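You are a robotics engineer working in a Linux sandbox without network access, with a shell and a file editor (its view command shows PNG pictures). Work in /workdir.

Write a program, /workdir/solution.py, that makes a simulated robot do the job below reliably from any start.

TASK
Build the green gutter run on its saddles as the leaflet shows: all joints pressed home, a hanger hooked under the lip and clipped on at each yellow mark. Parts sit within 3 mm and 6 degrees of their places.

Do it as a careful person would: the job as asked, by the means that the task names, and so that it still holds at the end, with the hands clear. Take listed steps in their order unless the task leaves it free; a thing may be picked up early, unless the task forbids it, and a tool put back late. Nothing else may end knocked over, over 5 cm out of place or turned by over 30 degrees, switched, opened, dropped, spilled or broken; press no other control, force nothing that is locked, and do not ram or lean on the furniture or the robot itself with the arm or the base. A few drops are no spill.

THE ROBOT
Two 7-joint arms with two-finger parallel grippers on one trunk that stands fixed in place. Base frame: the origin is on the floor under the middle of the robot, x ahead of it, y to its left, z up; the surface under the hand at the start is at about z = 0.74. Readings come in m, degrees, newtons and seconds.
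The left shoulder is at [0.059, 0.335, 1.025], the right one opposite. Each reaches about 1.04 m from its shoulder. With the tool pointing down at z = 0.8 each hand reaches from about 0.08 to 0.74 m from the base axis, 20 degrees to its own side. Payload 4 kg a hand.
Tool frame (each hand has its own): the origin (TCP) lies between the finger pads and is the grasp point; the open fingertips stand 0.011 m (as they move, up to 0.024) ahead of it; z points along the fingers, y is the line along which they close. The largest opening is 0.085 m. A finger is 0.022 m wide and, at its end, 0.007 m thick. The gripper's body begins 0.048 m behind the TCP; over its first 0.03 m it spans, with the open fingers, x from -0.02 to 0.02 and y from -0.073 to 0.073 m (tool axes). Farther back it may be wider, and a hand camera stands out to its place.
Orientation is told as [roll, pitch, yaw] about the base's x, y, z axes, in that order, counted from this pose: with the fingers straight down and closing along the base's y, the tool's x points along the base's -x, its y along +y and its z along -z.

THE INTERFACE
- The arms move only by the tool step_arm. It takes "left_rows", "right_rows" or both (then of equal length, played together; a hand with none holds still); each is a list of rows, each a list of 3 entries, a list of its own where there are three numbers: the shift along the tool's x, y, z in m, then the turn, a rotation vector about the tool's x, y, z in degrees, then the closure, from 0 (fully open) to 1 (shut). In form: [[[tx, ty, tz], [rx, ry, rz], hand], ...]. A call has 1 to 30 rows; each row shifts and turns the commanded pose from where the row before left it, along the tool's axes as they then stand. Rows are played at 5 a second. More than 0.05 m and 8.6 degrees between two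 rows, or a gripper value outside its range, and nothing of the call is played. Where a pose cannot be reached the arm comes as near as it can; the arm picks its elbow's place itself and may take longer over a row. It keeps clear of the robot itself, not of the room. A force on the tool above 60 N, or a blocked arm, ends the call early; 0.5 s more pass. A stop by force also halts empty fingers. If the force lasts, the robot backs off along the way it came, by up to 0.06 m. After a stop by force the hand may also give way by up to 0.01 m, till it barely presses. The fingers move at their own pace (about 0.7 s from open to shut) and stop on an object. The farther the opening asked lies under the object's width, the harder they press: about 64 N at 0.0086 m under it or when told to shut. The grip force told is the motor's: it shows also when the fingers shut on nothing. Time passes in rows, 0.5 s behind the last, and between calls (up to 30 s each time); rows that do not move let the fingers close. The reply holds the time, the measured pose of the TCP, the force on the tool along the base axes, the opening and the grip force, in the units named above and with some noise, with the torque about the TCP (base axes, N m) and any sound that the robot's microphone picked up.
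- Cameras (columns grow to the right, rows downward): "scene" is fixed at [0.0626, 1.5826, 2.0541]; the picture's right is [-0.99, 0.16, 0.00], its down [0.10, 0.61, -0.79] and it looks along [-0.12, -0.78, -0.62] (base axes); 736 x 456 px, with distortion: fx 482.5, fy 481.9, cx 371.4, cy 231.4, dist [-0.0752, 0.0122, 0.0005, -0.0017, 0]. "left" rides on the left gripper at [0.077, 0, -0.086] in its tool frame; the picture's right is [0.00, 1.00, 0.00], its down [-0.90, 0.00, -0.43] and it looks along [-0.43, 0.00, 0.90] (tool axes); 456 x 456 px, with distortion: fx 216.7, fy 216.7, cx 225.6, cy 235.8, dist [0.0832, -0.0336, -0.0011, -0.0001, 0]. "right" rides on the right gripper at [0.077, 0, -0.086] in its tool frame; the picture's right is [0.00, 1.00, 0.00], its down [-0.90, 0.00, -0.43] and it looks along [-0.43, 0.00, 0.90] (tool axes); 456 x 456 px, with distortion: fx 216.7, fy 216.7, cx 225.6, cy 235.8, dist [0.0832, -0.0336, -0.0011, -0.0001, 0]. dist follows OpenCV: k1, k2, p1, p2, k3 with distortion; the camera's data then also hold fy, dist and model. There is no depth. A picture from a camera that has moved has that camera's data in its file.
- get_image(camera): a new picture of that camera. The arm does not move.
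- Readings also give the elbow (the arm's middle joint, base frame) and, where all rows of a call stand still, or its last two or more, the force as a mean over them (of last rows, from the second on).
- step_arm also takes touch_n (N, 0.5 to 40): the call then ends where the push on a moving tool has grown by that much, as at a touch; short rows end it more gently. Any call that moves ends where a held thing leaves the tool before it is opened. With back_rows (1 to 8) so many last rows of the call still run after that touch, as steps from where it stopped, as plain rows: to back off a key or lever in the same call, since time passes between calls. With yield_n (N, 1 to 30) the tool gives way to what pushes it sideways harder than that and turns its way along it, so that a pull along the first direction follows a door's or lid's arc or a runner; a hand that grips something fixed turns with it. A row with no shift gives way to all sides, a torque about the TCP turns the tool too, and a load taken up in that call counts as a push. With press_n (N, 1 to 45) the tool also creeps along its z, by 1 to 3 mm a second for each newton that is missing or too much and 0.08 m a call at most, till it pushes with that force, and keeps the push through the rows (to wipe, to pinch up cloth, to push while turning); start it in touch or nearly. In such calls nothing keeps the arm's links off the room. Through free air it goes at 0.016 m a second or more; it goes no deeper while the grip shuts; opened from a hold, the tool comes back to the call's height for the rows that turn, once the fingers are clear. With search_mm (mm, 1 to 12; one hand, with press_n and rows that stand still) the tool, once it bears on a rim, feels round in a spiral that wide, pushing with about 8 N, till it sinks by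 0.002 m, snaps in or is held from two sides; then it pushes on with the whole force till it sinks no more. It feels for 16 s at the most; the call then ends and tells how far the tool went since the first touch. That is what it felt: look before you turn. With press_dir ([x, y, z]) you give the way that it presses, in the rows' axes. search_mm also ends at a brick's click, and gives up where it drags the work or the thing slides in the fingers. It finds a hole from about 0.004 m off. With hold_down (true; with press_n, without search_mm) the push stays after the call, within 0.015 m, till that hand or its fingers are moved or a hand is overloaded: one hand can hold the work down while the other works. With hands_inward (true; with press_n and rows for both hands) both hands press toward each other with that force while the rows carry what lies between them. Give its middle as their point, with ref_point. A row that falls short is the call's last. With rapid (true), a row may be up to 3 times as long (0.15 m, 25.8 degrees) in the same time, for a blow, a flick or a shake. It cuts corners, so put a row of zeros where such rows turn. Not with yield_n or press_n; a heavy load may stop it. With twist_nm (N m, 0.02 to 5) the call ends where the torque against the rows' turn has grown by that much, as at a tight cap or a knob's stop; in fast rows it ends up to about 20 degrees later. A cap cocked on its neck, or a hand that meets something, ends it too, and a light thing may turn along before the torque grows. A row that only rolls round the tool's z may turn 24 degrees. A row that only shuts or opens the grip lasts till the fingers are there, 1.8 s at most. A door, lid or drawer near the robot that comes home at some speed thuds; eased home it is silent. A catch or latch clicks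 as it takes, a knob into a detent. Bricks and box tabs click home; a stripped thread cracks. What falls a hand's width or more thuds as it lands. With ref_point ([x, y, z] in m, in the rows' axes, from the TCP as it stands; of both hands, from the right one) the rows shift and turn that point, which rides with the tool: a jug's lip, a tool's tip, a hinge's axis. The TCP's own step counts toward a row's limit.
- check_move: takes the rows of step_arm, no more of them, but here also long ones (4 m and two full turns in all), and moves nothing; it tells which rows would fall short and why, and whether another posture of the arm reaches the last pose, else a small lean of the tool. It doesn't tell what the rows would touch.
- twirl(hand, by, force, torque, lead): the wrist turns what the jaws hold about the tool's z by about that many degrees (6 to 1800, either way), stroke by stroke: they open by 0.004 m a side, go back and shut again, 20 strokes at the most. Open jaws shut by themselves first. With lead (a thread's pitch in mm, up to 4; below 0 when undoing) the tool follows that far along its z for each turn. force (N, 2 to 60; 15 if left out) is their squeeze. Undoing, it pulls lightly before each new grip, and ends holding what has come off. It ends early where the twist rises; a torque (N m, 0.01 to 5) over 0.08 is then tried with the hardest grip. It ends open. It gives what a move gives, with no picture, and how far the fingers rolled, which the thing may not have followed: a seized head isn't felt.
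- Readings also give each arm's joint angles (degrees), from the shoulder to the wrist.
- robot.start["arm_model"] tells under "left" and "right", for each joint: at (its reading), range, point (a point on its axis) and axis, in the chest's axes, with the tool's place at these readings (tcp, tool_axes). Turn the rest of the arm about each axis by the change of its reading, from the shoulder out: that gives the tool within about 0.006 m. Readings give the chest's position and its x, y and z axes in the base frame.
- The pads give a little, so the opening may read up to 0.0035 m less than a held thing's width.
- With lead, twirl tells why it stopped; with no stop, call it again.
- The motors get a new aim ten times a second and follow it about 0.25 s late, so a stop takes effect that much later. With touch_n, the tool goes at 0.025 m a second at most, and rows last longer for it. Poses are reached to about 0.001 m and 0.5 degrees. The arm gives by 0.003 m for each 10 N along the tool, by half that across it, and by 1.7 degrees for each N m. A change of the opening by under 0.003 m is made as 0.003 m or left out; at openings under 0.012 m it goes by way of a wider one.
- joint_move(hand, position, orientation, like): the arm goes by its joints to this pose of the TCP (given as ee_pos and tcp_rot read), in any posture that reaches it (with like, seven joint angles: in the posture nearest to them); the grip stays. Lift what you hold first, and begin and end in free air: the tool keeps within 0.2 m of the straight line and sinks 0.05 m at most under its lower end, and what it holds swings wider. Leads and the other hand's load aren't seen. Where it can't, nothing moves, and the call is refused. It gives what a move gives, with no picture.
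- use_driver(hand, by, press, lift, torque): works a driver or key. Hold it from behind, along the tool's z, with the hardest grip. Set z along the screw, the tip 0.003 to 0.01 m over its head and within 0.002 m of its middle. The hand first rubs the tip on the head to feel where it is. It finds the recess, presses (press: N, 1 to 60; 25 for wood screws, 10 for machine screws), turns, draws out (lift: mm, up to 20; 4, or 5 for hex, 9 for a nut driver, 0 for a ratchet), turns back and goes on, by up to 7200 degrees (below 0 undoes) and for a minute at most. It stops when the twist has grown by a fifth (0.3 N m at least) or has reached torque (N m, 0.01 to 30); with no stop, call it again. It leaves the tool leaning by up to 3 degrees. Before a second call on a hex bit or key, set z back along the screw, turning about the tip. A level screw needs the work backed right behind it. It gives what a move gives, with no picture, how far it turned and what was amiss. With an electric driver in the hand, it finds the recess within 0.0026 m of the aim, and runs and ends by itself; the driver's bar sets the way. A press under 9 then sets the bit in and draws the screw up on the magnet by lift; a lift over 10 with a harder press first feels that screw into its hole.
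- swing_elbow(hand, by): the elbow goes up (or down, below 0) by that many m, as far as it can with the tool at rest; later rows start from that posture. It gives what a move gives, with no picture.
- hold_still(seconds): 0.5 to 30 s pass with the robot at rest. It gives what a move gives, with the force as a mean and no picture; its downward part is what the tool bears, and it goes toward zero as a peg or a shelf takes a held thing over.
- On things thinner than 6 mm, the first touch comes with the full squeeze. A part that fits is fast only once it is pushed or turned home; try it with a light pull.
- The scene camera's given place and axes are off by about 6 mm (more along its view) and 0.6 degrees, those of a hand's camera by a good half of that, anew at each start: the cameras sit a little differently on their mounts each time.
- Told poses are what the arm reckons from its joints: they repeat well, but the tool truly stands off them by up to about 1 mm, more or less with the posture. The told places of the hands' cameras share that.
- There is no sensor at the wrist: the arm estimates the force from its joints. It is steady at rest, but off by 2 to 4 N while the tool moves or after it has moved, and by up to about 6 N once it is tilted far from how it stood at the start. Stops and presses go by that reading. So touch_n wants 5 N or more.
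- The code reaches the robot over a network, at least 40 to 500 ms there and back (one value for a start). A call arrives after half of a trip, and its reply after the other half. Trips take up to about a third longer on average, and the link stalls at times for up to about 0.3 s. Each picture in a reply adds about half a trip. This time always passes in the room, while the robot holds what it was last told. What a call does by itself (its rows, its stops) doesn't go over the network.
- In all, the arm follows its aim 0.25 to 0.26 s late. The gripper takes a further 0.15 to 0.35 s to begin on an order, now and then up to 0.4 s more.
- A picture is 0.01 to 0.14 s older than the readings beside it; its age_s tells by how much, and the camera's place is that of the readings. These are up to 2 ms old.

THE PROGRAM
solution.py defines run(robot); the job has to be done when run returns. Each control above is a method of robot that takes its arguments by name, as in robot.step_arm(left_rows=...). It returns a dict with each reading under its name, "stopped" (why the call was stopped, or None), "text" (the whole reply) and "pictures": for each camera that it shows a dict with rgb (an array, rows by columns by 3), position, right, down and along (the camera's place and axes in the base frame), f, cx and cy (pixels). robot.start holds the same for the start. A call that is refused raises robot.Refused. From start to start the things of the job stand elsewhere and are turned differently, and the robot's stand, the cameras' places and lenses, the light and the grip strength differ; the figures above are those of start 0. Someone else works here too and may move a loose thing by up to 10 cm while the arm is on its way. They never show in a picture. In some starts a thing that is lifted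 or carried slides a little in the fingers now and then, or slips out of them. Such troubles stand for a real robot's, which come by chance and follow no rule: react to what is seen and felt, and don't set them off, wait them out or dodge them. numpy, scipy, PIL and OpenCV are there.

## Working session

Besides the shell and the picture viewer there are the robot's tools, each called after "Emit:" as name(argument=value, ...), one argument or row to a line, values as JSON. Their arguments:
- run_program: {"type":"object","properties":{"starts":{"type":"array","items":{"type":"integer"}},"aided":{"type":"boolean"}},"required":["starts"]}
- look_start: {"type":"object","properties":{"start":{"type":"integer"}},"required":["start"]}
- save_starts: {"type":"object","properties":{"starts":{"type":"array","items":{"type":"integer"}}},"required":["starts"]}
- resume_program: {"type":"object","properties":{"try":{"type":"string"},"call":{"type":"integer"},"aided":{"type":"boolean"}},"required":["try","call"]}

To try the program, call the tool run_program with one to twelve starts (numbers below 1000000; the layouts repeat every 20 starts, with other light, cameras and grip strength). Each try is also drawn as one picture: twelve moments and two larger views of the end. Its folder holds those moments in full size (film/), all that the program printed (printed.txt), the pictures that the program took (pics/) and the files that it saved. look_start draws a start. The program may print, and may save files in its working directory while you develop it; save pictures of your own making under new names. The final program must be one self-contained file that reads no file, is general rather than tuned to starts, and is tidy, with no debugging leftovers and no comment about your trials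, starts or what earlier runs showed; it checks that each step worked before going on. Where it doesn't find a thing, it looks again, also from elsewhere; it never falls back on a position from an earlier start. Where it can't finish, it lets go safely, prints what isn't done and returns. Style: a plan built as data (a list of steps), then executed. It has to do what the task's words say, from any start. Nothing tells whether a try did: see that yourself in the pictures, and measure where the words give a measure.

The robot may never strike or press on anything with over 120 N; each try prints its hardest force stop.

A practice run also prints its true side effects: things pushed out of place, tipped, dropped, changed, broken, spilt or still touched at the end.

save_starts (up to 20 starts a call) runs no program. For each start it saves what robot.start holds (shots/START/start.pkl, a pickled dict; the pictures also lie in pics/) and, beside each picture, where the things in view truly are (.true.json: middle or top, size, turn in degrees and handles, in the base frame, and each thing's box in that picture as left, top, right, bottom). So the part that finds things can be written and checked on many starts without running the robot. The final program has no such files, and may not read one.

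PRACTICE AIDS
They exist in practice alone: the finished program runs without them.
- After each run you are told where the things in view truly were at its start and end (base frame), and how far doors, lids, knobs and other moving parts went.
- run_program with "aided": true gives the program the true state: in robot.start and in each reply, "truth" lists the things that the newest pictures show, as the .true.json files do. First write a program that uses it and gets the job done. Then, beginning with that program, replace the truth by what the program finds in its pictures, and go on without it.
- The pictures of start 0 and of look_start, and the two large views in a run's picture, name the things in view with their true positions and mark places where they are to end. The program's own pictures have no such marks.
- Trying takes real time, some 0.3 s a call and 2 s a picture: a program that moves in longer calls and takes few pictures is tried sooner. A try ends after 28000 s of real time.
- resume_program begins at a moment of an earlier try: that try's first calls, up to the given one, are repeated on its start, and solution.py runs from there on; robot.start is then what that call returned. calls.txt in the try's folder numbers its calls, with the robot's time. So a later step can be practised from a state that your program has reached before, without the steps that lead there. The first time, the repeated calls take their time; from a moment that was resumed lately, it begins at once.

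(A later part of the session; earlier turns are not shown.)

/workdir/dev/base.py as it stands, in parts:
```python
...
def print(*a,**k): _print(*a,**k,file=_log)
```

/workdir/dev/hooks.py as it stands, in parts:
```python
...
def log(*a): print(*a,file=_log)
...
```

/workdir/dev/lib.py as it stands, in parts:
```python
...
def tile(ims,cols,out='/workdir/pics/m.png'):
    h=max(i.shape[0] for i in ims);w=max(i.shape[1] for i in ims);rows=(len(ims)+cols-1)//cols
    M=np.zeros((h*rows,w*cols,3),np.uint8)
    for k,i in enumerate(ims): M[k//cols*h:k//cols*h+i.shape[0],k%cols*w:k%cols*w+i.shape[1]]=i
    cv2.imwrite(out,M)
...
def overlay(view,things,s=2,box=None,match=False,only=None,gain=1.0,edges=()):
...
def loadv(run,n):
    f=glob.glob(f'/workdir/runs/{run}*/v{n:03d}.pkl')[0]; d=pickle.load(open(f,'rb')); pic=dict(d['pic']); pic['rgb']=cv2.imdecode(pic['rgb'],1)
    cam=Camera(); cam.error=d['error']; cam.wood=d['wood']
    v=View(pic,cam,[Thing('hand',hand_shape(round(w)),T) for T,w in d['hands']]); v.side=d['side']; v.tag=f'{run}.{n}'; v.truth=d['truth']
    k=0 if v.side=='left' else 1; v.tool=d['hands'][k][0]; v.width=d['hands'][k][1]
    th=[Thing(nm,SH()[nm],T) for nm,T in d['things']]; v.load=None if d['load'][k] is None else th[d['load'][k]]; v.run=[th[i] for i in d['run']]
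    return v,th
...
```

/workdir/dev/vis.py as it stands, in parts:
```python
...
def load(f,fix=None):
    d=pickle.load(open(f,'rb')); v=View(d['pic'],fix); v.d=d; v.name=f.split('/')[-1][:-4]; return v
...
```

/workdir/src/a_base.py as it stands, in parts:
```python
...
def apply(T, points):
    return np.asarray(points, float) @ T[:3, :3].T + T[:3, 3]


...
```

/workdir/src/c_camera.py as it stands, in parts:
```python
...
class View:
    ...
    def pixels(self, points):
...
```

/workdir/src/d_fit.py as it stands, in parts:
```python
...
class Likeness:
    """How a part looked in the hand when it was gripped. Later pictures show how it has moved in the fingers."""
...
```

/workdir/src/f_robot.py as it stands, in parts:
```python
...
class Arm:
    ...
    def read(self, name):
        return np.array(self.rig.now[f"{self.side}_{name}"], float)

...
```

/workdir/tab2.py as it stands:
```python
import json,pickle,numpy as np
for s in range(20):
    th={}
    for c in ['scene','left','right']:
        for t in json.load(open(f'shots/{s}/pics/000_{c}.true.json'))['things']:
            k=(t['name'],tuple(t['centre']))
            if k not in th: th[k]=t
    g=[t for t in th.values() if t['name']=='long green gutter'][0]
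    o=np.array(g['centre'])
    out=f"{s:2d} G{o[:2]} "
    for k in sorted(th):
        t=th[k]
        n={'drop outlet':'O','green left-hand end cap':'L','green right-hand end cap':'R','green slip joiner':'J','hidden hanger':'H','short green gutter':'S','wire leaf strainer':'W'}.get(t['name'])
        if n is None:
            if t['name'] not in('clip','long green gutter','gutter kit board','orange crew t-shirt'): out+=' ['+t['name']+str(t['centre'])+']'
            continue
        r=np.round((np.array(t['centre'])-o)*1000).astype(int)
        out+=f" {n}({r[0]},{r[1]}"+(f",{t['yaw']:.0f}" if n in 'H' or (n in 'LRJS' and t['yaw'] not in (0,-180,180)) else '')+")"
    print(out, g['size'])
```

```bash
cd /workdir; cat > dev/lg.sh <<'E'
#!/bin/bash
# lg.sh RUN_start from to : compact log by call number
f=$(ls -d /workdir/runs/$1*|head -1)/log.txt
awk -v a=$2 -v b=$3 '/^#/{n=substr($1,2)+0} n>=a&&n<=b' $f | grep -v " look " | sed -E 's/\[ +/[/g; s/ +/ /g; s/ \]/]/g; s/long gutter/run/' | cut -c1-${4:-200}
E
chmod +x dev/lg.sh; grep -E "follow|^---.*put_|!!!" runs/048_start21/log.txt | sed -E 's/\[ +/[/g; s/ +/ /g' | cut -c1-150; dev/lg.sh 048_start21 225 290;  dev/lg.sh 048_start22 84 290
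```

```text
--- put_joiner [] real 75
 follow 0.97 [-0.5 -0. -0. ] joiner [1.2 -199. 44.1] [0.3 -0.2 -0.1] err[0.2 -1. -1.9] y0.0 t90
--- put_short [] real 173
 follow 0.98 [-0. 0. 0.] short gutter [2.1 -294.4 47.3] [0.5 -0.2 0.1] err[1.1 -0.4 -0.7] y0.0 t91
--- put_hanger [0] real 241
 follow 0.79 [-0.1 -0.1 -0.1] hanger [18. -266.5 151.5] [-0. -30. 0.4] err[1. -0.5 -0.5] y-89.0 t30
 follow 0.79 [-0.4 0. 0. ] hanger [11.6 -267.5 105. ] [-0.1 -30. 0.4] err[0.6 -0.5 0. ] y-89.0 t30
 follow 0.77 [0.5 -0. -0. ] hanger [-4.4 -266.6 106.8] [-0. -30. 0.4] err[0.6 0.4 -0.2] y-89.0 t30
--- put_hanger [1] real 292
 follow 0.79 [0.1 -0.2 -0.1] hanger [17.4 -77.4 150.1] [0.4 -29.9 -0.4] err[0.4 -0.4 -0.9] y-90.0 t30
 follow 0.80 [-0.5 0.1 0. ] hanger [10.8 -77.4 104.9] [-0.2 -29.9 0. ] err[0.8 -0.4 -0.1] y-90.0 t31
 follow 0.80 [-0.3 0.2 0. ] hanger [-4.3 -78.1 107.5] [0.5 -30.2 -0.3] err[0.7 -0.1 -0.5] y-90.0 t31
--- put_hanger [2] real 349
 follow 0.79 [0.4 -0.1 -0. ] hanger [17.5 112.2 149.7] [-0.4 -30. 0.1] err[0.5 0.2 -1.3] y-90.0 t31
 follow 0.79 [-0.7 -0.3 -0.1] hanger [9.9 110.3 106.1] [0.2 -29.6 -0.2] err[-0.1 0.3 -0.9] y-90.0 t30
 follow 0.80 [-0. 0.1 0. ] hanger [-4.9 113.1 106.7] [0.1 -30.1 -0.1] err[0.1 0.1 -0.3] y-90.0 t31
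--- put_outlet [] real 400
 follow 0.82 [0.5 -0.1 0. ] outlet [24. 18. 112.8] [0.1 -0.1 -0.2] err[-0. 0. -1.2] y48.0 t0
 follow 0.87 [-0.3 0. -0. ] outlet [24.3 17.8 78.5] [-0.1 -0. -0.5] err[-0.7 -0.2 -0.5] y48.0 t0
 follow 0.84 [-0.1 -0. 0. ] outlet [23.5 18.9 27.7] [0.4 0.1 -0.5] err[-0.5 -0.1 -0.3] y48.0 t0
 follow 0.86 [0.4 0. -0. ] outlet [23.8 17.5 23.2] [-0.1 -0. -0.5] err[-0.2 0.5 -0.8] y48.0 t0
--- put_strainer [] real 450
 follow 0.71 [-0.1 0. -0. ] strainer [24.9 18.2 136.4] [-0.1 0.2 -0.2] err[-0.1 0.2 0.4] y86.0 t0
 follow 0.70 [-0.1 0. 0. ] strainer [23.8 17.7 91.7] [-0.1 0.3 -0.6] err[0.8 -0.3 0.7] y85.0 t0
 follow 0.70 [-0.1 -0. 0. ] strainer [24. 17.4 92.1] [0.1 -0.4 -0.6] err[0. 0.4 1.1] y85.0 t0
 follow 0.73 [0.7 0. -0. ] strainer [23.9 17.7 49.7] [-0. 0.3 -0.1] err[-0.1 -0.3 -0.3] y86.0 t0
--- put_cap ['left'] real 511
 follow 0.70 [9.1 -0.6 0.1] left cap [3.4 175.5 32.9] [0.2 -0.1 -0.4] err[-1.6 0.5 -9.1] y180.0 t90
 follow 0.70 [0.7 -0. -0. ] left cap [4.3 175.6 41.6] [-0.4 0.3 -0.4] err[-1.7 0.6 -10.4] y180.0 t90
!!! put_cap Trouble the left cap does not snap
 follow 0.70 [-0.1 0. 0.] strainer [23.8 17.7 91.7] [-0.1 0.3 -0.6] err[0.8 -0.3 0.7] y85.0 t0
 fit 0.27 n524 run [2.8 -2.2 44.6] [0. 0. -0.4] moved[0. -0.1 0.] err[-0.2 -0.2 -0.4] y-90.0 t0
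#226 [382] L[24.7 17.4 111.7][-0. -10.3 179.4] F[2 -1 1] w55.7 d0.4 
 follow 0.70 [-0.1 -0. 0.] strainer [24. 17.4 92.1] [0.1 -0.4 -0.6] err[0. 0.4 1.1] y85.0 t0
 fit 0.22 n498 run [2.8 -2.4 44.6] [0. 0. -0.4] moved[0. -0.3 -0.] err[-0.2 -0.4 -0.4] y-90.0 t0
#228 [385] L[24.7 17.3 70.1][-0. -9.9 179.8] F[-1 0 1] w55.7 d0.6 
#229 [386] L[24.7 17.7 70.][-0. -9.7 179.9] F[-2 1 1] w55.7 d0.3 
 follow 0.73 [0.7 0. -0.] strainer [23.9 17.7 49.7] [-0. 0.3 -0.1] err[-0.1 -0.3 -0.3] y86.0 t0
 fit 0.16 n336 run [3.7 -2.2 44.6] [0. 0. -0.5] moved[0.9 -0.1 -0.] err[0.7 -0.2 -0.4] y-90.0 t0
#231 [387] L[24.8 18. 69.7][-0. -10.2 179.3] F[-2 1 -1] w55.7 d0.8 
#232 [388] L[24.5 18.5 71.][-0.2 -9.9 179.7] F[1 2 -1] w55.7 d1.0 
#233 [391] L[24.8 18. 44.6][-0.1 -9.9 179.7] F[-1 0 1] w55.7 d0.4 
--- press_down ['left', 45, 4] real 480
#234 [392] L[25.1 17.7 42.2][-0.2 -9.9 179.7] F[-4 -2 6] w55.7 d1.9 
#235 [393] L[25.1 17.7 42.2][-0.2 -10. 179.7] F[-6 -2 13] w55.7 d5.8 
#236 [394] L[25.1 17.7 42.2][-0.2 -10.1 179.7] F[-8 -2 20] w55.7 d9.8 
#237 [395] L[25.6 18. 40.][-0.2 -10.3 179.9] F[-6 0 18] w55.7 d11.6 
#238 [396] L[26.6 17.8 34.][-0.3 -10.4 179.9] F[-3 -2 18] w55.2 d9.8 
#239 [397] L[26.9 17.7 30.5][-0.3 -10.4 179.9] F[-3 0 17] w54.7 d10.4 
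#240 [398] L[27. 17.9 26.5][-0.1 -10.5 179.8] F[-2 -1 19] w54.7 d10.4 
#241 [399] L[27.1 18.2 25.1][-0.2 -10.4 179.8] F[-2 -1 23] w55.9 d13.0 
#242 [400] L[27.1 18.2 24.8][-0.1 -10.4 179.8] F[-5 0 29] w55.9 d16.6 
#243 [401] L[27.2 18.2 24.7][-0.1 -10.4 179.8] F[-7 0 36] w55.9 d20.5 
#244 [402] L[27.2 18.2 24.6][-0.1 -10.4 179.8] F[-9 -1 44] w55.9 d24.3 
#245 [403] L[27.2 18.2 24.7][-0.1 -10.2 179.8] F[-1 -1 3] w55.9 d0.1 
#246 [404] L[27.2 18.2 24.6][-0.1 -10.2 179.8] F[-2 -1 3] w67.9 d0.0 
#247 [406] L[14.2 18.8 93.9][-0.1 -10.2 179.8] F[-1 -2 0] w67.9 d0.8 
#248 [407] L[14.2 18.8 93.8][-0.1 -10.2 179.8] F[-2 -2 0] w84.7 d0.8 
 fit 0.21 n394 run [3.3 -1.3 44.6] [0. 0. -0.4] moved[0.5 0.8 0.] err[0.3 0.7 -0.4] y-90.0 t0
 fit 0.20 n56 strainer [23.8 18.3 22.1] [-0.1 -0.1 -0.4] moved[-0. 0.6 0.] err[-0.2 0.3 0.1] y85.0 t0
--- put_cap ['left'] real 511
#250 [412] R[8. -382.2 119.6][0.1 -0.1 89.7] F[-2 0 2] w85.2 d0.6 
 fit 0.52 n200 run [3.8 -1.1 44.6] [0. 0. -0.2] moved[1.1 1. 0.] err[0.8 0.9 -0.4] y-90.0 t0
#252 [414] R[9.6 -381.6 24.3][0.1 0.2 89.8] F[-2 -1 2] w85.2 d0.5 
#253 [416] R[9. -381.2 -5.5][0.1 0.1 89.8] F[-1 -1 2] w85.2 d0.8 
#254 [418] R[9. -372.6 -5.2][0.1 0.1 89.8] F[-2 -2 -1] w85.2 d0.7 
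--- take [] real 518
#255 [421] L[8.7 275. 81.8][-0.8 -10.2 180.2] F[-2 -2 2] w84.7 d1.2 
 fit 0.49 n33 left cap [0.9 266.6 11.3] [-0.7 -0. -1.3] moved[-1.6 -1.2 0.] err[-1.1 -0.4 -0.7] y-180.0 t92
#257 [423] L[8.8 274.7 82.1][-0.8 -10.2 180.2] F[-2 -2 2] w19.7 d0.4 
#258 [424] L[7.9 273.7 83.4][-1. -10.2 178.7] F[-1 -2 0] w19.7 d0.9 
#259 [425] L[8.8 272.5 82.4][-0.7 -9.9 178.8] F[-3 -2 1] w19.7 d1.1 
#260 [428] L[16. 272.1 37.5][-0.7 -9.8 178.8] F[-2 -1 1] w19.7 d0.9 
#261 [429] L[15.7 272. 38.6][-0.7 -9.8 179.] F[-3 -1 1] w2.4 d0.7 
#263 [432] L[18.7 181.3 69.4][0.1 -9.7 179.6] F[0 -2 2] w2.4 d1.0 
 follow 0.70 [9.1 -0.6 0.1] left cap [3.4 175.5 32.9] [0.2 -0.1 -0.4] err[-1.6 0.5 -9.1] y180.0 t90
 fit 0.16 n239 run [3. -2.2 44.6] [0. 0. -0.1] moved[-0.8 -1.1 0.] err[0. -0.2 -0.4] y-90.0 t0
#265 [433] L[18.8 182.5 80.][0.2 -9.7 179.7] F[-2 -4 1] w2.4 d1.0 
#266 [434] L[19.9 181.8 78.7][-0.5 -9.4 179.7] F[-2 -2 2] w2.4 d0.9 
 follow 0.70 [0.7 -0. -0.] left cap [4.3 175.6 41.6] [-0.4 0.3 -0.4] err[-1.7 0.6 -10.4] y180.0 t90
 fit 0.18 n243 run [2. -2.6 44.6] [0. -0. 0.] moved[-1.9 -1.5 0.] err[-1. -0.6 -0.4] y-90.0 t0
#268 [436] L[18.6 181.8 80.][0.2 -9.7 180.2] F[-2 0 2] w2.4 d0.7 
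#269 [437] L[19.8 182.2 79.9][0.2 -9.7 179.7] F[-2 0 0] w2.4 d0.6 
#270 [439] L[19.9 164.1 80.4][0.6 -9.8 179.6] F[0 7 0] w2.4 d4.2 
--- squeeze [] real 545
#271 [440] L[19.9 164.1 80.4][0.6 -9.8 179.6] F[0 7 0] w2.4 d3.9 R[9.4 -376. -5.2][0.3 0.2 90.1] F[-2 -4 -1] w85.2 d3.1 
#272 [441] L[19.7 163.8 80.5][0.9 -9.8 179.6] F[0 10 -1] w2.4 d6.0 R[9.5 -376.2 -5.1][0.2 0.2 90.1] F[-2 -6 0] w85.2 d5.8 
#273 [443] L[19.8 163.5 80.7][1.2 -9.8 179.5] F[0 13 0] w2.9 d9.3 R[9.5 -375.8 -5.2][0.3 0.2 90.3] F[-2 -11 0] w85.2 d8.9 
#274 [444] L[19.7 163.3 80.8][1.4 -9.9 179.5] F[1 18 0] w2.9 d12.3 R[9.8 -375.5 -5.3][0.5 0.2 90.5] F[-3 -15 1] w85.2 d11.9 
#275 [445] L[19.7 163. 80.9][1.8 -9.9 179.5] F[-1 21 0] w2.9 d15.4 R[9.7 -375. -5.4][0.7 0.2 90.7] F[-2 -20 1] w85.2 d14.8 
#276 [447] L[19.7 162.7 81.1][2.2 -9.9 179.4] F[0 26 0] w2.9 d18.2 R[9.9 -374.8 -5.4][0.8 0.2 90.8] F[-4 -23 2] w85.2 d17.7 
#277 [448] L[19.8 162.5 81.6][2.5 -9.9 179.4] F[1 27 -1] w2.9 d21.1 R[10.5 -374.4 -5.5][0.9 0.2 90.9] F[-4 -28 3] w85.2 d20.4 
#278 [450] L[19.8 161.8 81.7][3. -10. 179.6] F[1 31 1] w3.1 d24.3 R[10.6 -374.3 -5.5][1. 0.2 90.9] F[-4 -32 4] w85.2 d24.2 
#279 [451] L[19.7 161.2 82.4][3.6 -10. 179.7] F[2 34 1] w3.6 d27.5 R[10.9 -373.9 -5.5][1.1 0.2 90.9] F[-5 -37 4] w85.2 d27.5 
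#280 [452] L[20.1 160.5 82.7][4.1 -10.1 179.9] F[2 39 2] w4.1 d30.4 R[11.1 -373.7 -5.7][1.3 0.2 90.9] F[-5 -42 4] w85.2 d30.9 
#281 [454] L[20.1 160. 83.1][4.5 -10.1 179.9] F[1 40 2] w4.8 d33.3 R[11.1 -373.4 -5.7][1.4 0.2 90.9] F[-6 -46 5] w85.2 d34.0 
#282 [456] L[20.1 165.9 83.8][6. -10.3 179.1] F[-2 4 -1] w2.9 d43.3 R[11.2 -370.7 -5.3][2.2 0.2 91.1] F[-2 -5 0] w85.2 d35.3 stopped in row 4 (left hand): the arm was blocked; the commanded pose is no
#283 [457] L[20.3 165.6 83.8][5.9 -10.3 179.] F[-2 4 0] w2.9 d0.4 R[11.1 -371.2 -5.1][1.6 0.3 91.1] F[-2 -5 1] w85.2 d0.5 
!!! put_cap Trouble the left cap does not snap
#84 [172] L[9.5 175.2 -6.][-0.3 0.1 89.3] F[-1 16 1] w85.1 d13.5 R[10.4 -364.9 -5.2][0.5 0.1 270.1] F[-1 -14 0] w85.1 d12.9 
#85 [173] L[9.9 175. -6.1][-0.5 0.1 89.3] F[-3 19 2] w85.1 d17.3 R[10.9 -364.9 -5.2][0.6 0. 270.] F[0 -19 0] w85.1 d17.0 
#86 [175] L[9.9 174.8 -6.1][-0.6 0.1 89.2] F[-3 24 2] w85.1 d21.1 R[10.7 -364.7 -5.2][0.7 0. 270.] F[0 -22 0] w85.1 d20.7 
#87 [176] L[10. 174.7 -6.2][-0.7 0.1 89.2] F[-3 29 3] w85.1 d25.0 R[10.6 -364.4 -5.3][0.8 -0. 269.9] F[-1 -27 0] w85.1 d24.4 
#88 [178] L[9.9 174.7 -6.4][-0.7 0. 89.2] F[-4 34 2] w85.1 d29.0 R[10.8 -363.8 -5.5][0.8 0. 270.] F[-2 -31 1] w85.1 d27.8 heard: snap
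#89 [179] L[9.5 175.2 -6.2][-0.7 -0.1 89.2] F[0 -1 2] w85.1 d0.7 R[10.9 -363.5 -5.6][0.7 0.2 270.1] F[0 1 0] w85.1 d0.3 
#90 [180] L[9. 185.4 -6.8][-0.7 -0.2 89.2] F[0 -1 2] w85.1 d1.2 R[10.9 -373.6 -5.1][0.7 0.2 270.1] F[0 0 -1] w85.1 d0.5 
#91 [182] L[9.1 185. 139.1][-0.7 -0.2 89.3] F[1 0 1] w85.1 d1.0 R[11. -374. 138.][0.7 0.1 270.1] F[-1 2 -1] w85.1 d0.4 
--- read_marks [] real 229
#92 [187] R[-90.5 -254.5 122.4][0.1 -35.1 179.8] F[-2 -1 -1] w85.1 d0.8 
 fit 0.49 n192 run [2.8 2.1 43.9] [0. -0. 0.1] moved[0.8 0.4 0.] err[0.8 0.1 -1.1] y-90.0 t0
marks [-264.6 -75.2 115.] level 751.144879634584 [array([-1.5, -3.1, -2.9, 0. , 0. , 0.]), array([1.4, 2.5, -7.2, -0. , 0. , -0.])]
--- put_hanger [0] real 233
--- take [] real 233
#94 [191] L[-239. 351.9 249.2][0.1 0.1 180.1] F[0 -1 3] w85.1 d1.5 
#95 [194] R[-169.7 -9.8 37.][-0. -14.8 180.2] F[-2 0 -1] w85.1 d0.6 
 fit 0.79 n200 hanger [-162.3 -9.9 -16.2] [0. -0. -0.1] moved[-0.5 -0.1 -0.] err[0.7 0.1 -1.2] y-90.0 t1
#97 [196] R[-169.6 -10.1 37.4][-0. -14.9 180.2] F[-1 0 -2] w40.3 d0.5 
#98 [196] R[-169.6 -10.3 37.2][0.3 -15. 179.7] F[-1 -1 -1] w40.3 d0.7 
#99 [197] R[-169.8 -10.3 36.2][-0.1 -15.4 180.3] F[-1 -1 -1] w40.3 d0.6 
#100 [200] R[-157.4 -9.8 -7.9][-0.1 -15.4 180.2] F[0 0 -2] w40.3 d1.3 
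#101 [201] R[-157.5 -9.8 -7.9][-0.1 -15.3 180.2] F[0 0 -2] w22.1 d1.2 
#103 [204] R[-158.8 -9.5 158.4][-0.1 -15.3 180.2] F[-2 1 -2] w0.0 d308.1 stopped in row 7 (right hand): the held thing left the tool; the commanded pose is now the heard: thud
!!! put_hanger Dropped stopped in row 7 (right hand): the held thing left the tool; the commanded pose is now the measured one
```

```bash
cd /workdir; cat > dev/t6.py <<'E'
exec(open('/workdir/dev/lib.py').read())
ims=[]
b=(130,60,330,420)
v,th=loadv('048_start21',256); ims.append(overlay(v,th,2,b,match=True,gain=1.5))
v,th=loadv('048_start21',262); L=Likeness(v,v.load); ims.append(overlay(v,[],2,b,gain=1.5))
im=overlay(v,[],2,b,gain=1.5)
for p in v.pixels(apply(v.load.T,L.points)): cv2.circle(im,tuple(((p-b[:2])*2+0.5).round().astype(int)),0,(0,0,255),-1)
ims.append(im)
v,th=loadv('048_start21',264); ims.append(overlay(v,th,2,b,match=True,gain=1.5))
tile(ims,4)
E
python3 dev/t6.py
```

```text
(no output)
```

View /workdir/pics/m.png

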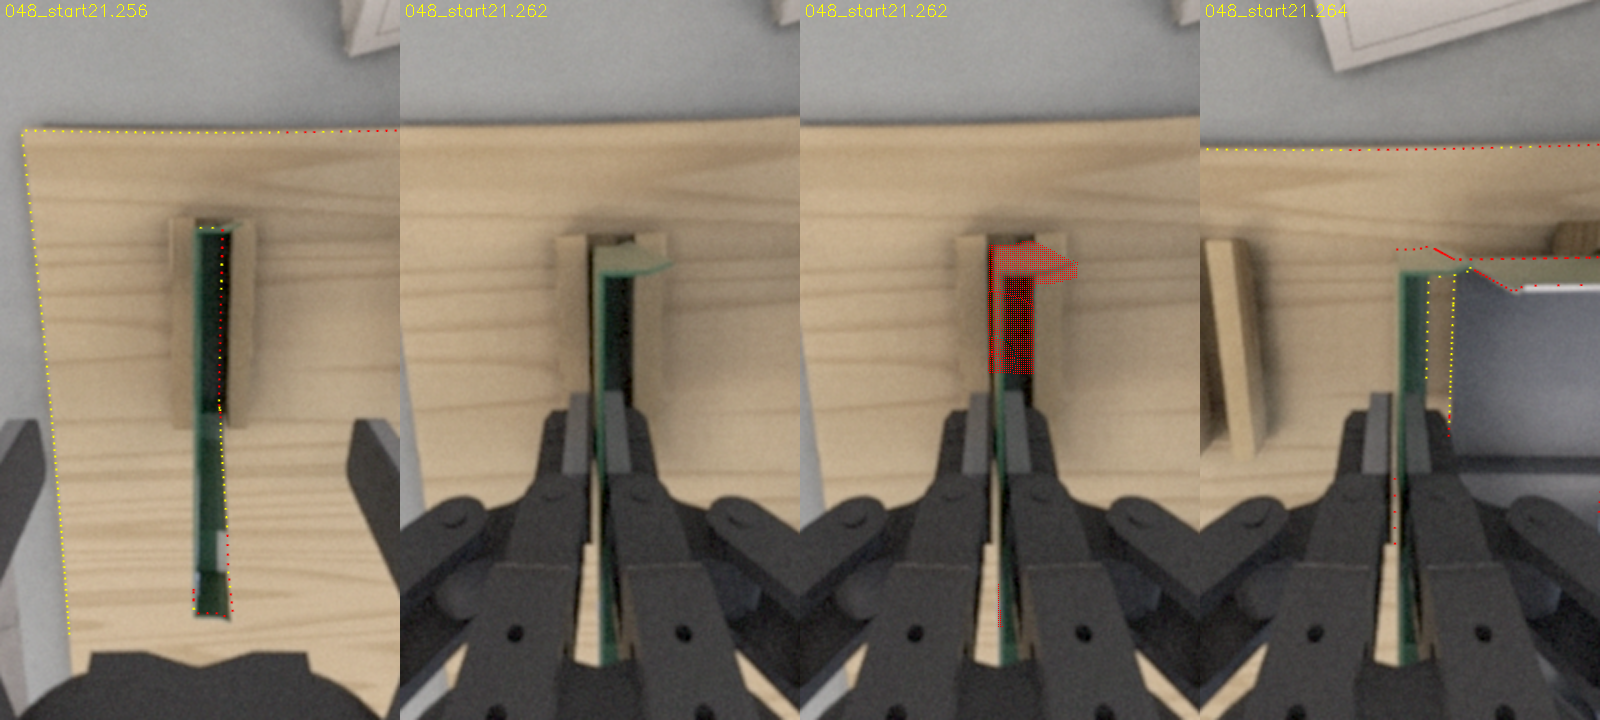

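```bash
cd /workdir; dev/lg.sh 048_start21 108 122 130; dev/lg.sh 048_start21 138 152 130;  dev/lg.sh 048_start21 168 182 130; dev/lg.sh 048_start21 198 213 130; python3 tab2.py 2>/dev/null | cut -c1-200 | head -24
```

```text
#108 [218] R[16.9 -266.5 162.1][0.3 -45.1 180.4] F[1 2 -3] w22.1 d0.7 
 follow 0.79 [-0.1 -0.1 -0.1] hanger [18. -266.5 151.5] [-0. -30. 0.4] err[1. -0.5 -0.5] y-89.0 t30
 fit 0.70 n48 run [3. -2.9 44.6] [0. 0. 0.3] moved[0.2 -0.6 -0.] err[1. -0.9 -0.4] y-90.0 t0
#110 [219] R[16.9 -267. 161.9][0.3 -45.1 180.4] F[2 1 -3] w22.1 d0.6 
#111 [221] R[10.5 -267.5 115.2][0.2 -45.1 180.4] F[1 0 2] w22.1 d0.7 
 follow 0.79 [-0.4 0. 0.] hanger [11.6 -267.5 105.] [-0.1 -30. 0.4] err[0.6 -0.5 0.] y-89.0 t30
 fit 0.36 n38 run [2.9 -2.9 44.6] [0. 0. 0.3] moved[-0. -0. -0.] err[0.9 -0.9 -0.4] y-90.0 t0
#113 [222] R[11. -268.5 115.6][0.3 -45.1 180.4] F[0 1 1] w22.1 d0.9 
#114 [223] R[10.7 -267.4 115.8][0.3 -45.1 180.4] F[0 0 1] w22.1 d0.6 
#115 [225] R[-5.5 -266.6 117.4][0.3 -45.1 180.4] F[2 0 0] w22.1 d1.3 
 follow 0.77 [0.5 -0. -0.] hanger [-4.4 -266.6 106.8] [-0. -30. 0.4] err[0.6 0.4 -0.2] y-89.0 t30
 fit 0.43 n40 run [2.4 -3.2 44.6] [0. 0. 0.2] moved[-0.5 -0.3 -0.] err[1.4 -1.2 -0.4] y-90.0 t1
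#117 [230] R[12.6 -266.4 97.9][0. -16.1 180.1] F[-6 -1 10] w22.1 d7.9 
--- press_down ['right', 28, 5] real 277
#118 [231] R[10.3 -266.6 95.8][0. -15.9 180.1] F[-9 -4 16] w22.1 d10.9 
#119 [232] R[10.3 -266.5 95.5][0. -15.8 180.1] F[-10 -5 22] w22.1 d15.6 
#120 [233] R[11.3 -265.9 89.][0.1 -15. 180.] F[-9 -3 23] w22.1 d14.0 
#121 [234] R[11.3 -265.9 89.][0.1 -15. 180.] F[-13 -4 32] w22.1 d19.0 
#122 [235] R[11.3 -265.8 89.1][0. -15. 180.] F[-2 0 3] w22.1 d0.1 
#138 [262] L[17. -77.5 161.2][-0.1 -44.7 180.] F[-2 -2 -1] w22.1 d0.6 
#139 [263] L[10.2 -77.4 114.2][-0.1 -44.7 180.] F[0 2 1] w22.1 d0.9 
 follow 0.80 [-0.5 0.1 0.] hanger [10.8 -77.4 104.9] [-0.2 -29.9 0.] err[0.8 -0.4 -0.1] y-90.0 t31
 fit 0.50 n51 run [3.6 -2.4 44.6] [0. 0. -0.2] moved[0. -0. 0.] err[0.6 -0.4 -0.4] y-90.0 t0
#141 [264] L[10.3 -77.6 114.5][-0.1 -44.7 180.] F[0 2 1] w22.1 d0.2 
#142 [266] L[-5.2 -78.2 116.5][0.3 -45. 179.7] F[2 0 0] w22.1 d0.8 
 follow 0.80 [-0.3 0.2 0.] hanger [-4.3 -78.1 107.5] [0.5 -30.2 -0.3] err[0.7 -0.1 -0.5] y-90.0 t31
 fit 0.73 n83 run [3.4 -1.9 44.6] [0. 0. -0.2] moved[-0.2 0.5 0.] err[1.4 0.1 -0.4] y-90.0 t1
#144 [271] L[11.5 -78.6 96.6][-0.1 -16. 179.9] F[-5 0 13] w22.1 d8.1 
--- press_down ['left', 28, 5] real 333
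#145 [272] L[10.5 -78.6 90.8][-0.1 -14.8 179.8] F[-7 1 12] w22.1 d7.3 
#146 [273] L[10.5 -78.7 90.5][-0.2 -14.7 179.8] F[-8 1 18] w22.1 d12.0 
#147 [274] L[10.6 -78.9 89.7][-0.2 -14.9 179.8] F[-10 2 25] w22.1 d16.2 
#148 [275] L[10.5 -79. 89.1][-0.3 -15.2 179.8] F[-14 4 34] w22.1 d20.6 
#149 [276] L[10.2 -79.2 89.4][0. -15.1 179.8] F[-2 0 2] w22.1 d0.5 
#150 [278] L[10.6 -79.9 89.6][0.1 -15.6 179.8] F[0 0 -2] w40.1 d1.0 
#151 [279] L[-7.9 -79.7 157.2][0.1 -15.6 179.8] F[0 0 -1] w40.1 d0.5 
#152 [281] L[-7.9 -79.7 157.][0.1 -15.6 179.8] F[0 -1 -1] w84.7 d0.5 
#168 [304] L[-5. 113.1 117.][0. -50.3 179.9] F[1 1 1] w22.1 d0.7 
 follow 0.80 [-0. 0.1 0.] hanger [-4.9 113.1 106.7] [0.1 -30.1 -0.1] err[0.1 0.1 -0.3] y-90.0 t31
 fit 0.76 n75 run [1.9 -2.4 44.6] [0. 0. 0.1] moved[-1.6 0.1 0.] err[0.9 -0.4 -0.4] y-90.0 t0
#170 [308] L[10.8 113.1 90.8][0.3 -20.2 180.1] F[1 2 4] w22.1 d1.6 
--- press_down ['left', 28, 5] real 388
#171 [310] L[10.9 113.2 90.5][0.2 -20.1 180.] F[-2 2 13] w22.1 d6.2 
#172 [310] L[11. 113.1 90.2][0.1 -19.9 180.1] F[-4 2 22] w22.1 d10.9 
#173 [312] L[11.2 113.3 89.5][0.1 -20.3 180.1] F[-7 2 30] w22.1 d15.2 
#174 [313] L[11. 113.3 89.8][0.3 -20.1 180.1] F[1 3 2] w22.1 d0.4 
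#175 [314] L[10.9 113.4 88.7][0.3 -20.1 180.2] F[1 3 0] w40.1 d0.9 
#176 [316] L[-13.5 113. 155.1][0.1 -20.3 180.1] F[0 1 0] w40.1 d0.7 
#177 [317] L[-13.4 113. 155.][0.1 -20.3 180.1] F[0 1 0] w85.2 d0.6 
 fit 0.65 n510 run [3. -1.3 44.6] [0. 0. -0.2] moved[1.1 1.1 -0.] err[1. 0.7 -0.4] y-90.0 t0
 fit 0.36 n189 hanger [7.3 113.9 80.6] [0.1 -0.1 -0.3] moved[-0.1 0.2 0.2] err[1.3 0.9 -1.4] y-90.0 t0
--- put_outlet [] real 400
--- take [] real 400
#179 [320] L[-161. 109. 48.2][3.6 -9.5 203.1] F[1 1 2] w85.2 d0.6 
 fit 0.78 n95 outlet [-154.1 112.1 -20.] [-0.1 0.1 22.9] moved[-0.3 0.1 0.] err[-0.1 0.1 -0.] y71.0 t0
#181 [322] L[-160.5 108.6 48.5][3.5 -9.3 203.1] F[1 1 2] w72.5 d0.7 
#182 [323] L[-160.7 109.4 49.4][3.8 -8.9 203.] F[1 2 0] w72.5 d0.9 
#198 [343] L[23.1 18.2 49.3][-0.2 -9.9 180.] F[-1 0 -1] w56.4 d0.8 
#199 [344] L[21.9 18.1 48.][-0.3 -9.9 179.5] F[0 0 0] w56.4 d1.1 
#200 [346] L[22.3 18. 23.8][-0.2 -9.9 179.5] F[-1 -2 5] w56.4 d2.3 
#201 [348] L[22.3 18.1 23.8][-0.2 -9.8 179.5] F[0 -2 0] w66.5 d2.3 
#202 [349] L[23.3 17.3 45.3][0.1 0.2 179.5] F[-2 1 -2] w66.5 d0.7 
#203 [350] L[23.2 17.3 45.3][0.1 0.2 179.5] F[-2 1 -2] w44.4 d0.8 
#204 [352] L[22.8 17.5 28.6][0. 0.1 179.5] F[1 0 4] w44.4 d1.5 
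--- press_down ['left', 50.0] real 436
#205 [353] L[22.9 17.4 28.4][0. 0.1 179.5] F[-2 0 11] w44.9 d5.0 
#206 [354] L[23.6 17.7 28.3][-0.2 0.1 179.5] F[-3 0 18] w42.5 d8.9 
#207 [355] L[23.6 17.7 28.2][-0.2 0. 179.5] F[-4 0 24] w42.5 d12.8 
#208 [356] L[22.9 17.8 27.3][-0.1 -0.2 179.5] F[-8 1 32] w42.7 d15.9 heard: snap
#209 [358] L[22.3 17.4 27.5][-0. -0.1 179.5] F[2 0 3] w44.9 d0.7 stopped in row 3 (left hand): the held thing left the tool; the c
#210 [360] L[21.9 17.4 127.5][0.1 -0.1 179.5] F[2 0 1] w44.4 d0.2 
#211 [361] L[22. 17.3 127.5][0.1 -0. 179.5] F[2 0 1] w85.2 d0.2 
 fit 0.29 n637 run [3.2 -1.2 44.6] [0. 0. -0.4] moved[0.6 0.7 0.] err[0.2 0.8 -0.4] y-90.0 t0
 fit 0.57 n78 outlet [24.2 18.6 -11.2] [-0.3 -0.1 -0.4] moved[0.6 0.7 0.] err[0.2 0.6 -0.2] y46.0 t0
--- put_strainer [] real 450
--- take [] real 450
#213 [364] L[-168.3 190.3 66.6][0.5 -10. 183.3] F[2 1 2] w85.2 d0.9 
 0 G[0.52 0.1 ]  O(-219,80) L(2,268) R(2,-465) J(-163,-256) H(-188,-74,-89) H(-163,-160,-90) H(-163,-10,-90) S(-163,-430) W(-179,286) [0.32, 0.128, 0.09]
 1 G[0.57 0.2 ]  O(-154,112) L(2,268) R(2,-465) J(-163,-256) H(-197,3,-107) H(-182,-169,-112) H(-163,-85,-90) S(-163,-430) W(-160,190) [0.32, 0.128, 0.09]
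 2 G[0.67 0.05]  O(-90,102) L(2,268) R(2,-465) J(-163,-256) H(-163,-160,-90) H(-163,-85,-90) H(-163,-10,-90) S(-163,-430) W(-188,288) [0.32, 0.128, 0.09]
 3 G[0.62 0.05]  O(-114,78) L(2,268) R(2,-465) J(-163,-256) H(-163,-160,-90) H(-163,-85,-90) H(-163,-10,-90) S(-163,-430) W(-22,349) [0.32, 0.128, 0.09]
 4 G[0.621 0.1  ]  O(-140,73) L(1,267) R(1,-465) J(-164,-256) H(-164,-160,-90) H(-164,-85,-90) H(-164,-10,-90) S(-164,-430) W(7,338) [0.32, 0.128, 0.09]
 5 G[0.621 0.15 ]  O(-160,155) L(1,267) R(1,-465) J(-164,-256) H(-164,-160,-90) H(-164,-85,-90) H(-146,-26,-95) S(-164,-430) W(-141,307) [0.32, 0.128, 0.09]
 6 G[0.57 0.1 ]  O(-104,81) L(2,268) R(2,-465) J(-163,-256) H(-163,-160,-90) H(-163,-85,-90) H(-147,-10,-131) S(-163,-430) W(-236,94) [0.32, 0.128, 0.09]
 7 G[0.52 0.25]  O(-166,64) L(2,268) R(2,-465) J(-163,-256) H(-163,-160,-90) H(-163,-85,-90) H(-163,-10,-90) S(-163,-430) W(-174,297) [0.32, 0.128, 0.09]
 8 G[0.62 0.05]  O(-206,67) L(2,268) R(2,-465) J(-163,-256) H(-163,-160,-90) H(-163,-85,-90) H(-163,-10,-90) S(-163,-430) W(-213,171) [0.32, 0.128, 0.09]
 9 G[0.621 0.2  ]  O(-110,54) L(1,267) R(1,-465) J(-164,-256) H(-164,-160,-90) H(-164,-85,-90) H(-164,-10,-90) S(-164,-430) W(2,321) [0.32, 0.128, 0.09]
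10 G[0.52 0.1 ]  O(-180,126) L(2,268) R(2,-465) J(-163,-256) H(-183,-161,-112) H(-163,-85,-90) H(-163,-10,-90) S(-163,-430) W(-18,323) [0.32, 0.128, 0.09]
11 G[0.52 0.1 ]  O(-198,99) L(2,268) R(2,-465) J(-163,-256) H(-187,-87,-62) H(-163,-160,-90) H(-163,-10,-90) S(-163,-430) W(-236,210) [0.32, 0.128, 0.09]
12 G[0.67 0.05]  O(-173,60) L(2,268) R(2,-465) J(-163,-256) H(-163,-160,-90) H(-163,-85,-90) H(-163,-10,-90) S(-163,-430) W(41,342) [0.32, 0.128, 0.09]
13 G[0.52 0.1 ]  O(-127,53) L(2,268) R(2,-465) J(-163,-256) H(-163,-160,-90) H(-163,-10,-90) H(-155,-69,-104) S(-163,-430) W(0,339) [0.32, 0.128, 0.09]
14 G[0.57 0.1 ]  O(-120,136) L(2,268) R(2,-465) J(-163,-256) H(-163,-160,-90) H(-163,-85,-90) H(-163,-10,-90) S(-163,-430) W(-234,230) [0.32, 0.128, 0.09]
15 G[0.571 0.2  ]  O(-201,103) L(1,267) R(1,-465) J(-164,-256) H(-186,-157,-57) H(-164,-85,-90) H(-164,-10,-90) S(-164,-430) W(-247,211) [0.32, 0.128, 0.09]
16 G[0.57 0.1 ]  O(-170,152) L(2,268) R(2,-465) J(-163,-256) H(-163,-160,-90) H(-163,-85,-90) H(-163,-10,-90) S(-163,-430) W(-246,47) [0.32, 0.128, 0.09]
17 G[0.571 0.1  ]  O(-121,71) L(1,267) R(1,-465) J(-164,-256) H(-183,-148,-90) H(-164,-85,-90) H(-164,-10,-90) S(-164,-430) W(-4,326) [0.32, 0.128, 0.09]
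18 G[0.621 0.2  ]  O(-148,97) L(1,267) R(1,-465) J(-164,-256) H(-189,-185,-81) H(-168,-75,-100) H(-164,-10,-90) S(-164,-430) W(-161,190) [0.32, 0.128, 0.09]
19 G[0.62 0.05]  O(-101,105) L(2,268) R(2,-465) J(-163,-256) H(-183,-171,-121) H(-170,-66,-108) H(-163,-10,-90) S(-163,-430) W(-190,270) [0.32, 0.128, 0.09]
```

```bash
cd /workdir; grep -c seek runs/048_start21/log.txt; dev/lg.sh 048_start21 126 137 150; cat > dev/moves.py <<'E'
import pickle,glob,sys,numpy as np
# list of true position changes seen in a run
for r in sys.argv[1:]:
  for d in sorted(glob.glob(f'/workdir/runs/{r}*')):
    seen=[]
    for f in sorted(glob.glob(d+'/v*.pkl')):
        p=pickle.load(open(f,'rb'))
        for t in p['truth'] or []:
            if not any(k in t['name'] for k in('hanger','outlet','strainer','cap','joiner','gutter')) or 'leaflet' in t['name']: continue
            c=np.array(t['centre'])*1000
            if c[2]<805 and not any(n==t['name'] and np.linalg.norm(c-u)<6 for n,u in seen):
                seen.append((t['name'],c))
                if int(f[-7:-4])>23: print(d[-12:],f[-8:-4],t['name'],c,t.get('yaw'),t.get('tilt'))
E
python3 dev/moves.py 047 048; python3 - <<'E'
import pickle,glob
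for f in sorted(glob.glob('/workdir/runs/047*/v*.pkl'))[12:]:
    p=pickle.load(open(f,'rb')); print(f[-8:-4],[(t['centre'][:2]) for t in p['truth'] if 'hanger' in t['name'] and t['centre'][2]<.8],end='; ')
E
```

```text
1
 fit 0.73 n396 run [4.4 -1.2 44.6] [0. 0. 0.1] moved[2. 2. -0.] err[1.4 0.8 -0.4] y-90.0 t0
 fit 0.45 n188 hanger [7.9 -265.9 80.6] [-0.1 -0. 0.] moved[-0.9 0.1 0.2] err[1.9 0.1 -1.4] y-90.0 t0
--- put_hanger [1] real 292
--- take [] real 292
#127 [244] R[-141.2 -549.3 250.2][0.1 0.1 179.5] F[-1 1 1] w85.2 d1.3 
#128 [248] L[-202.3 4.2 37.2][-4.7 -14.1 163.1] F[-2 0 -1] w85.2 d1.3 
 fit 0.47 n179 hanger [-196.5 3.7 -16.1] [-0.2 -0. -17.] moved[-0.6 0.7 0.] err[0.5 0.7 -1.1] y-107.0 t1
#130 [249] L[-202.2 4.2 37.2][-4.7 -14.1 163.1] F[-2 0 -1] w40.3 d0.1 
#131 [250] L[-203. 6.3 37.1][-4.5 -14.5 163.2] F[-2 0 -2] w40.3 d0.6 
#132 [251] L[-203.8 6.1 36.3][-4.5 -14.5 163.2] F[-1 -1 -1] w40.3 d0.6 
#133 [254] L[-192.7 1.9 -7.2][-4.5 -14.5 163.2] F[-2 0 0] w40.3 d0.8 
#134 [255] L[-192.4 2.7 -7.3][-4.2 -14.1 163.2] F[-3 -1 0] w22.1 d0.7 
#136 [260] L[16.9 -77.5 159.9][0.2 -44.7 179.7] F[-2 0 0] w22.1 d1.5 
 follow 0.79 [0.1 -0.2 -0.1] hanger [17.4 -77.4 150.1] [0.4 -29.9 -0.4] err[0.4 -0.4 -0.9] y-90.0 t30
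 fit 0.65 n178 run [3.6 -2.4 44.6] [0. 0. -0.2] moved[-0.8 -1.2 -0.] err[0.6 -0.4 -0.4] y-90.0 t0
/047_start21 v130 hidden hanger [467.  73. 773.] -120.0 1
/048_start21 v029 green slip joiner [425. -81. 799.] 0.0 90
/048_start21 v212 drop outlet [594. 218. 777.] 46.0 0
v022 [[0.373, 0.203], [0.407, 0.115], [0.388, 0.031]]; v023 [[0.373, 0.203], [0.407, 0.115], [0.388, 0.031]]; v026 [[0.373, 0.203], [0.407, 0.115], [0.388, 0.031]]; v031 [[0.373, 0.203], [0.407, 0.115], [0.388, 0.031]]; v037 [[0.373, 0.203], [0.407, 0.115], [0.388, 0.031]]; v055 [[0.373, 0.203], [0.407, 0.115], [0.388, 0.031]]; v060 [[0.373, 0.203], [0.407, 0.115], [0.388, 0.031]]; v066 [[0.373, 0.203], [0.407, 0.115], [0.388, 0.031]]; v074 [[0.373, 0.203], [0.407, 0.115], [0.388, 0.031]]; v089 [[0.373, 0.203], [0.407, 0.115], [0.388, 0.031]]; v093 [[0.373, 0.203], [0.407, 0.115], [0.388, 0.031]]; v099 [[0.373, 0.203], [0.388, 0.031]]; v102 [[0.373, 0.203], [0.388, 0.031]]; v104 [[0.373, 0.203], [0.388, 0.031]]; v108 [[0.373, 0.203], [0.388, 0.031]]; v112 [[0.373, 0.203], [0.388, 0.031]]; v126 [[0.373, 0.203], [0.388, 0.031]]; v130 [[0.373, 0.203], [0.467, 0.073]]; v134 [[0.373, 0.203], [0.467, 0.073]]; v136 [[0.373, 0.203], [0.467, 0.073]]; v138 [[0.373, 0.203], [0.467, 0.073]]; v141 [[0.373, 0.203], [0.467, 0.073]]; v148 [[0.373, 0.203]]; v150 [[0.373, 0.203]]; v152 [[0.373, 0.203]]; v155 [[0.373, 0.203]]; v159 [[0.373, 0.203]]; v173 [[0.373, 0.203]]; v176 [[0.373, 0.203]]; v183 []; v187 []; v190 []; v198 []; 
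```

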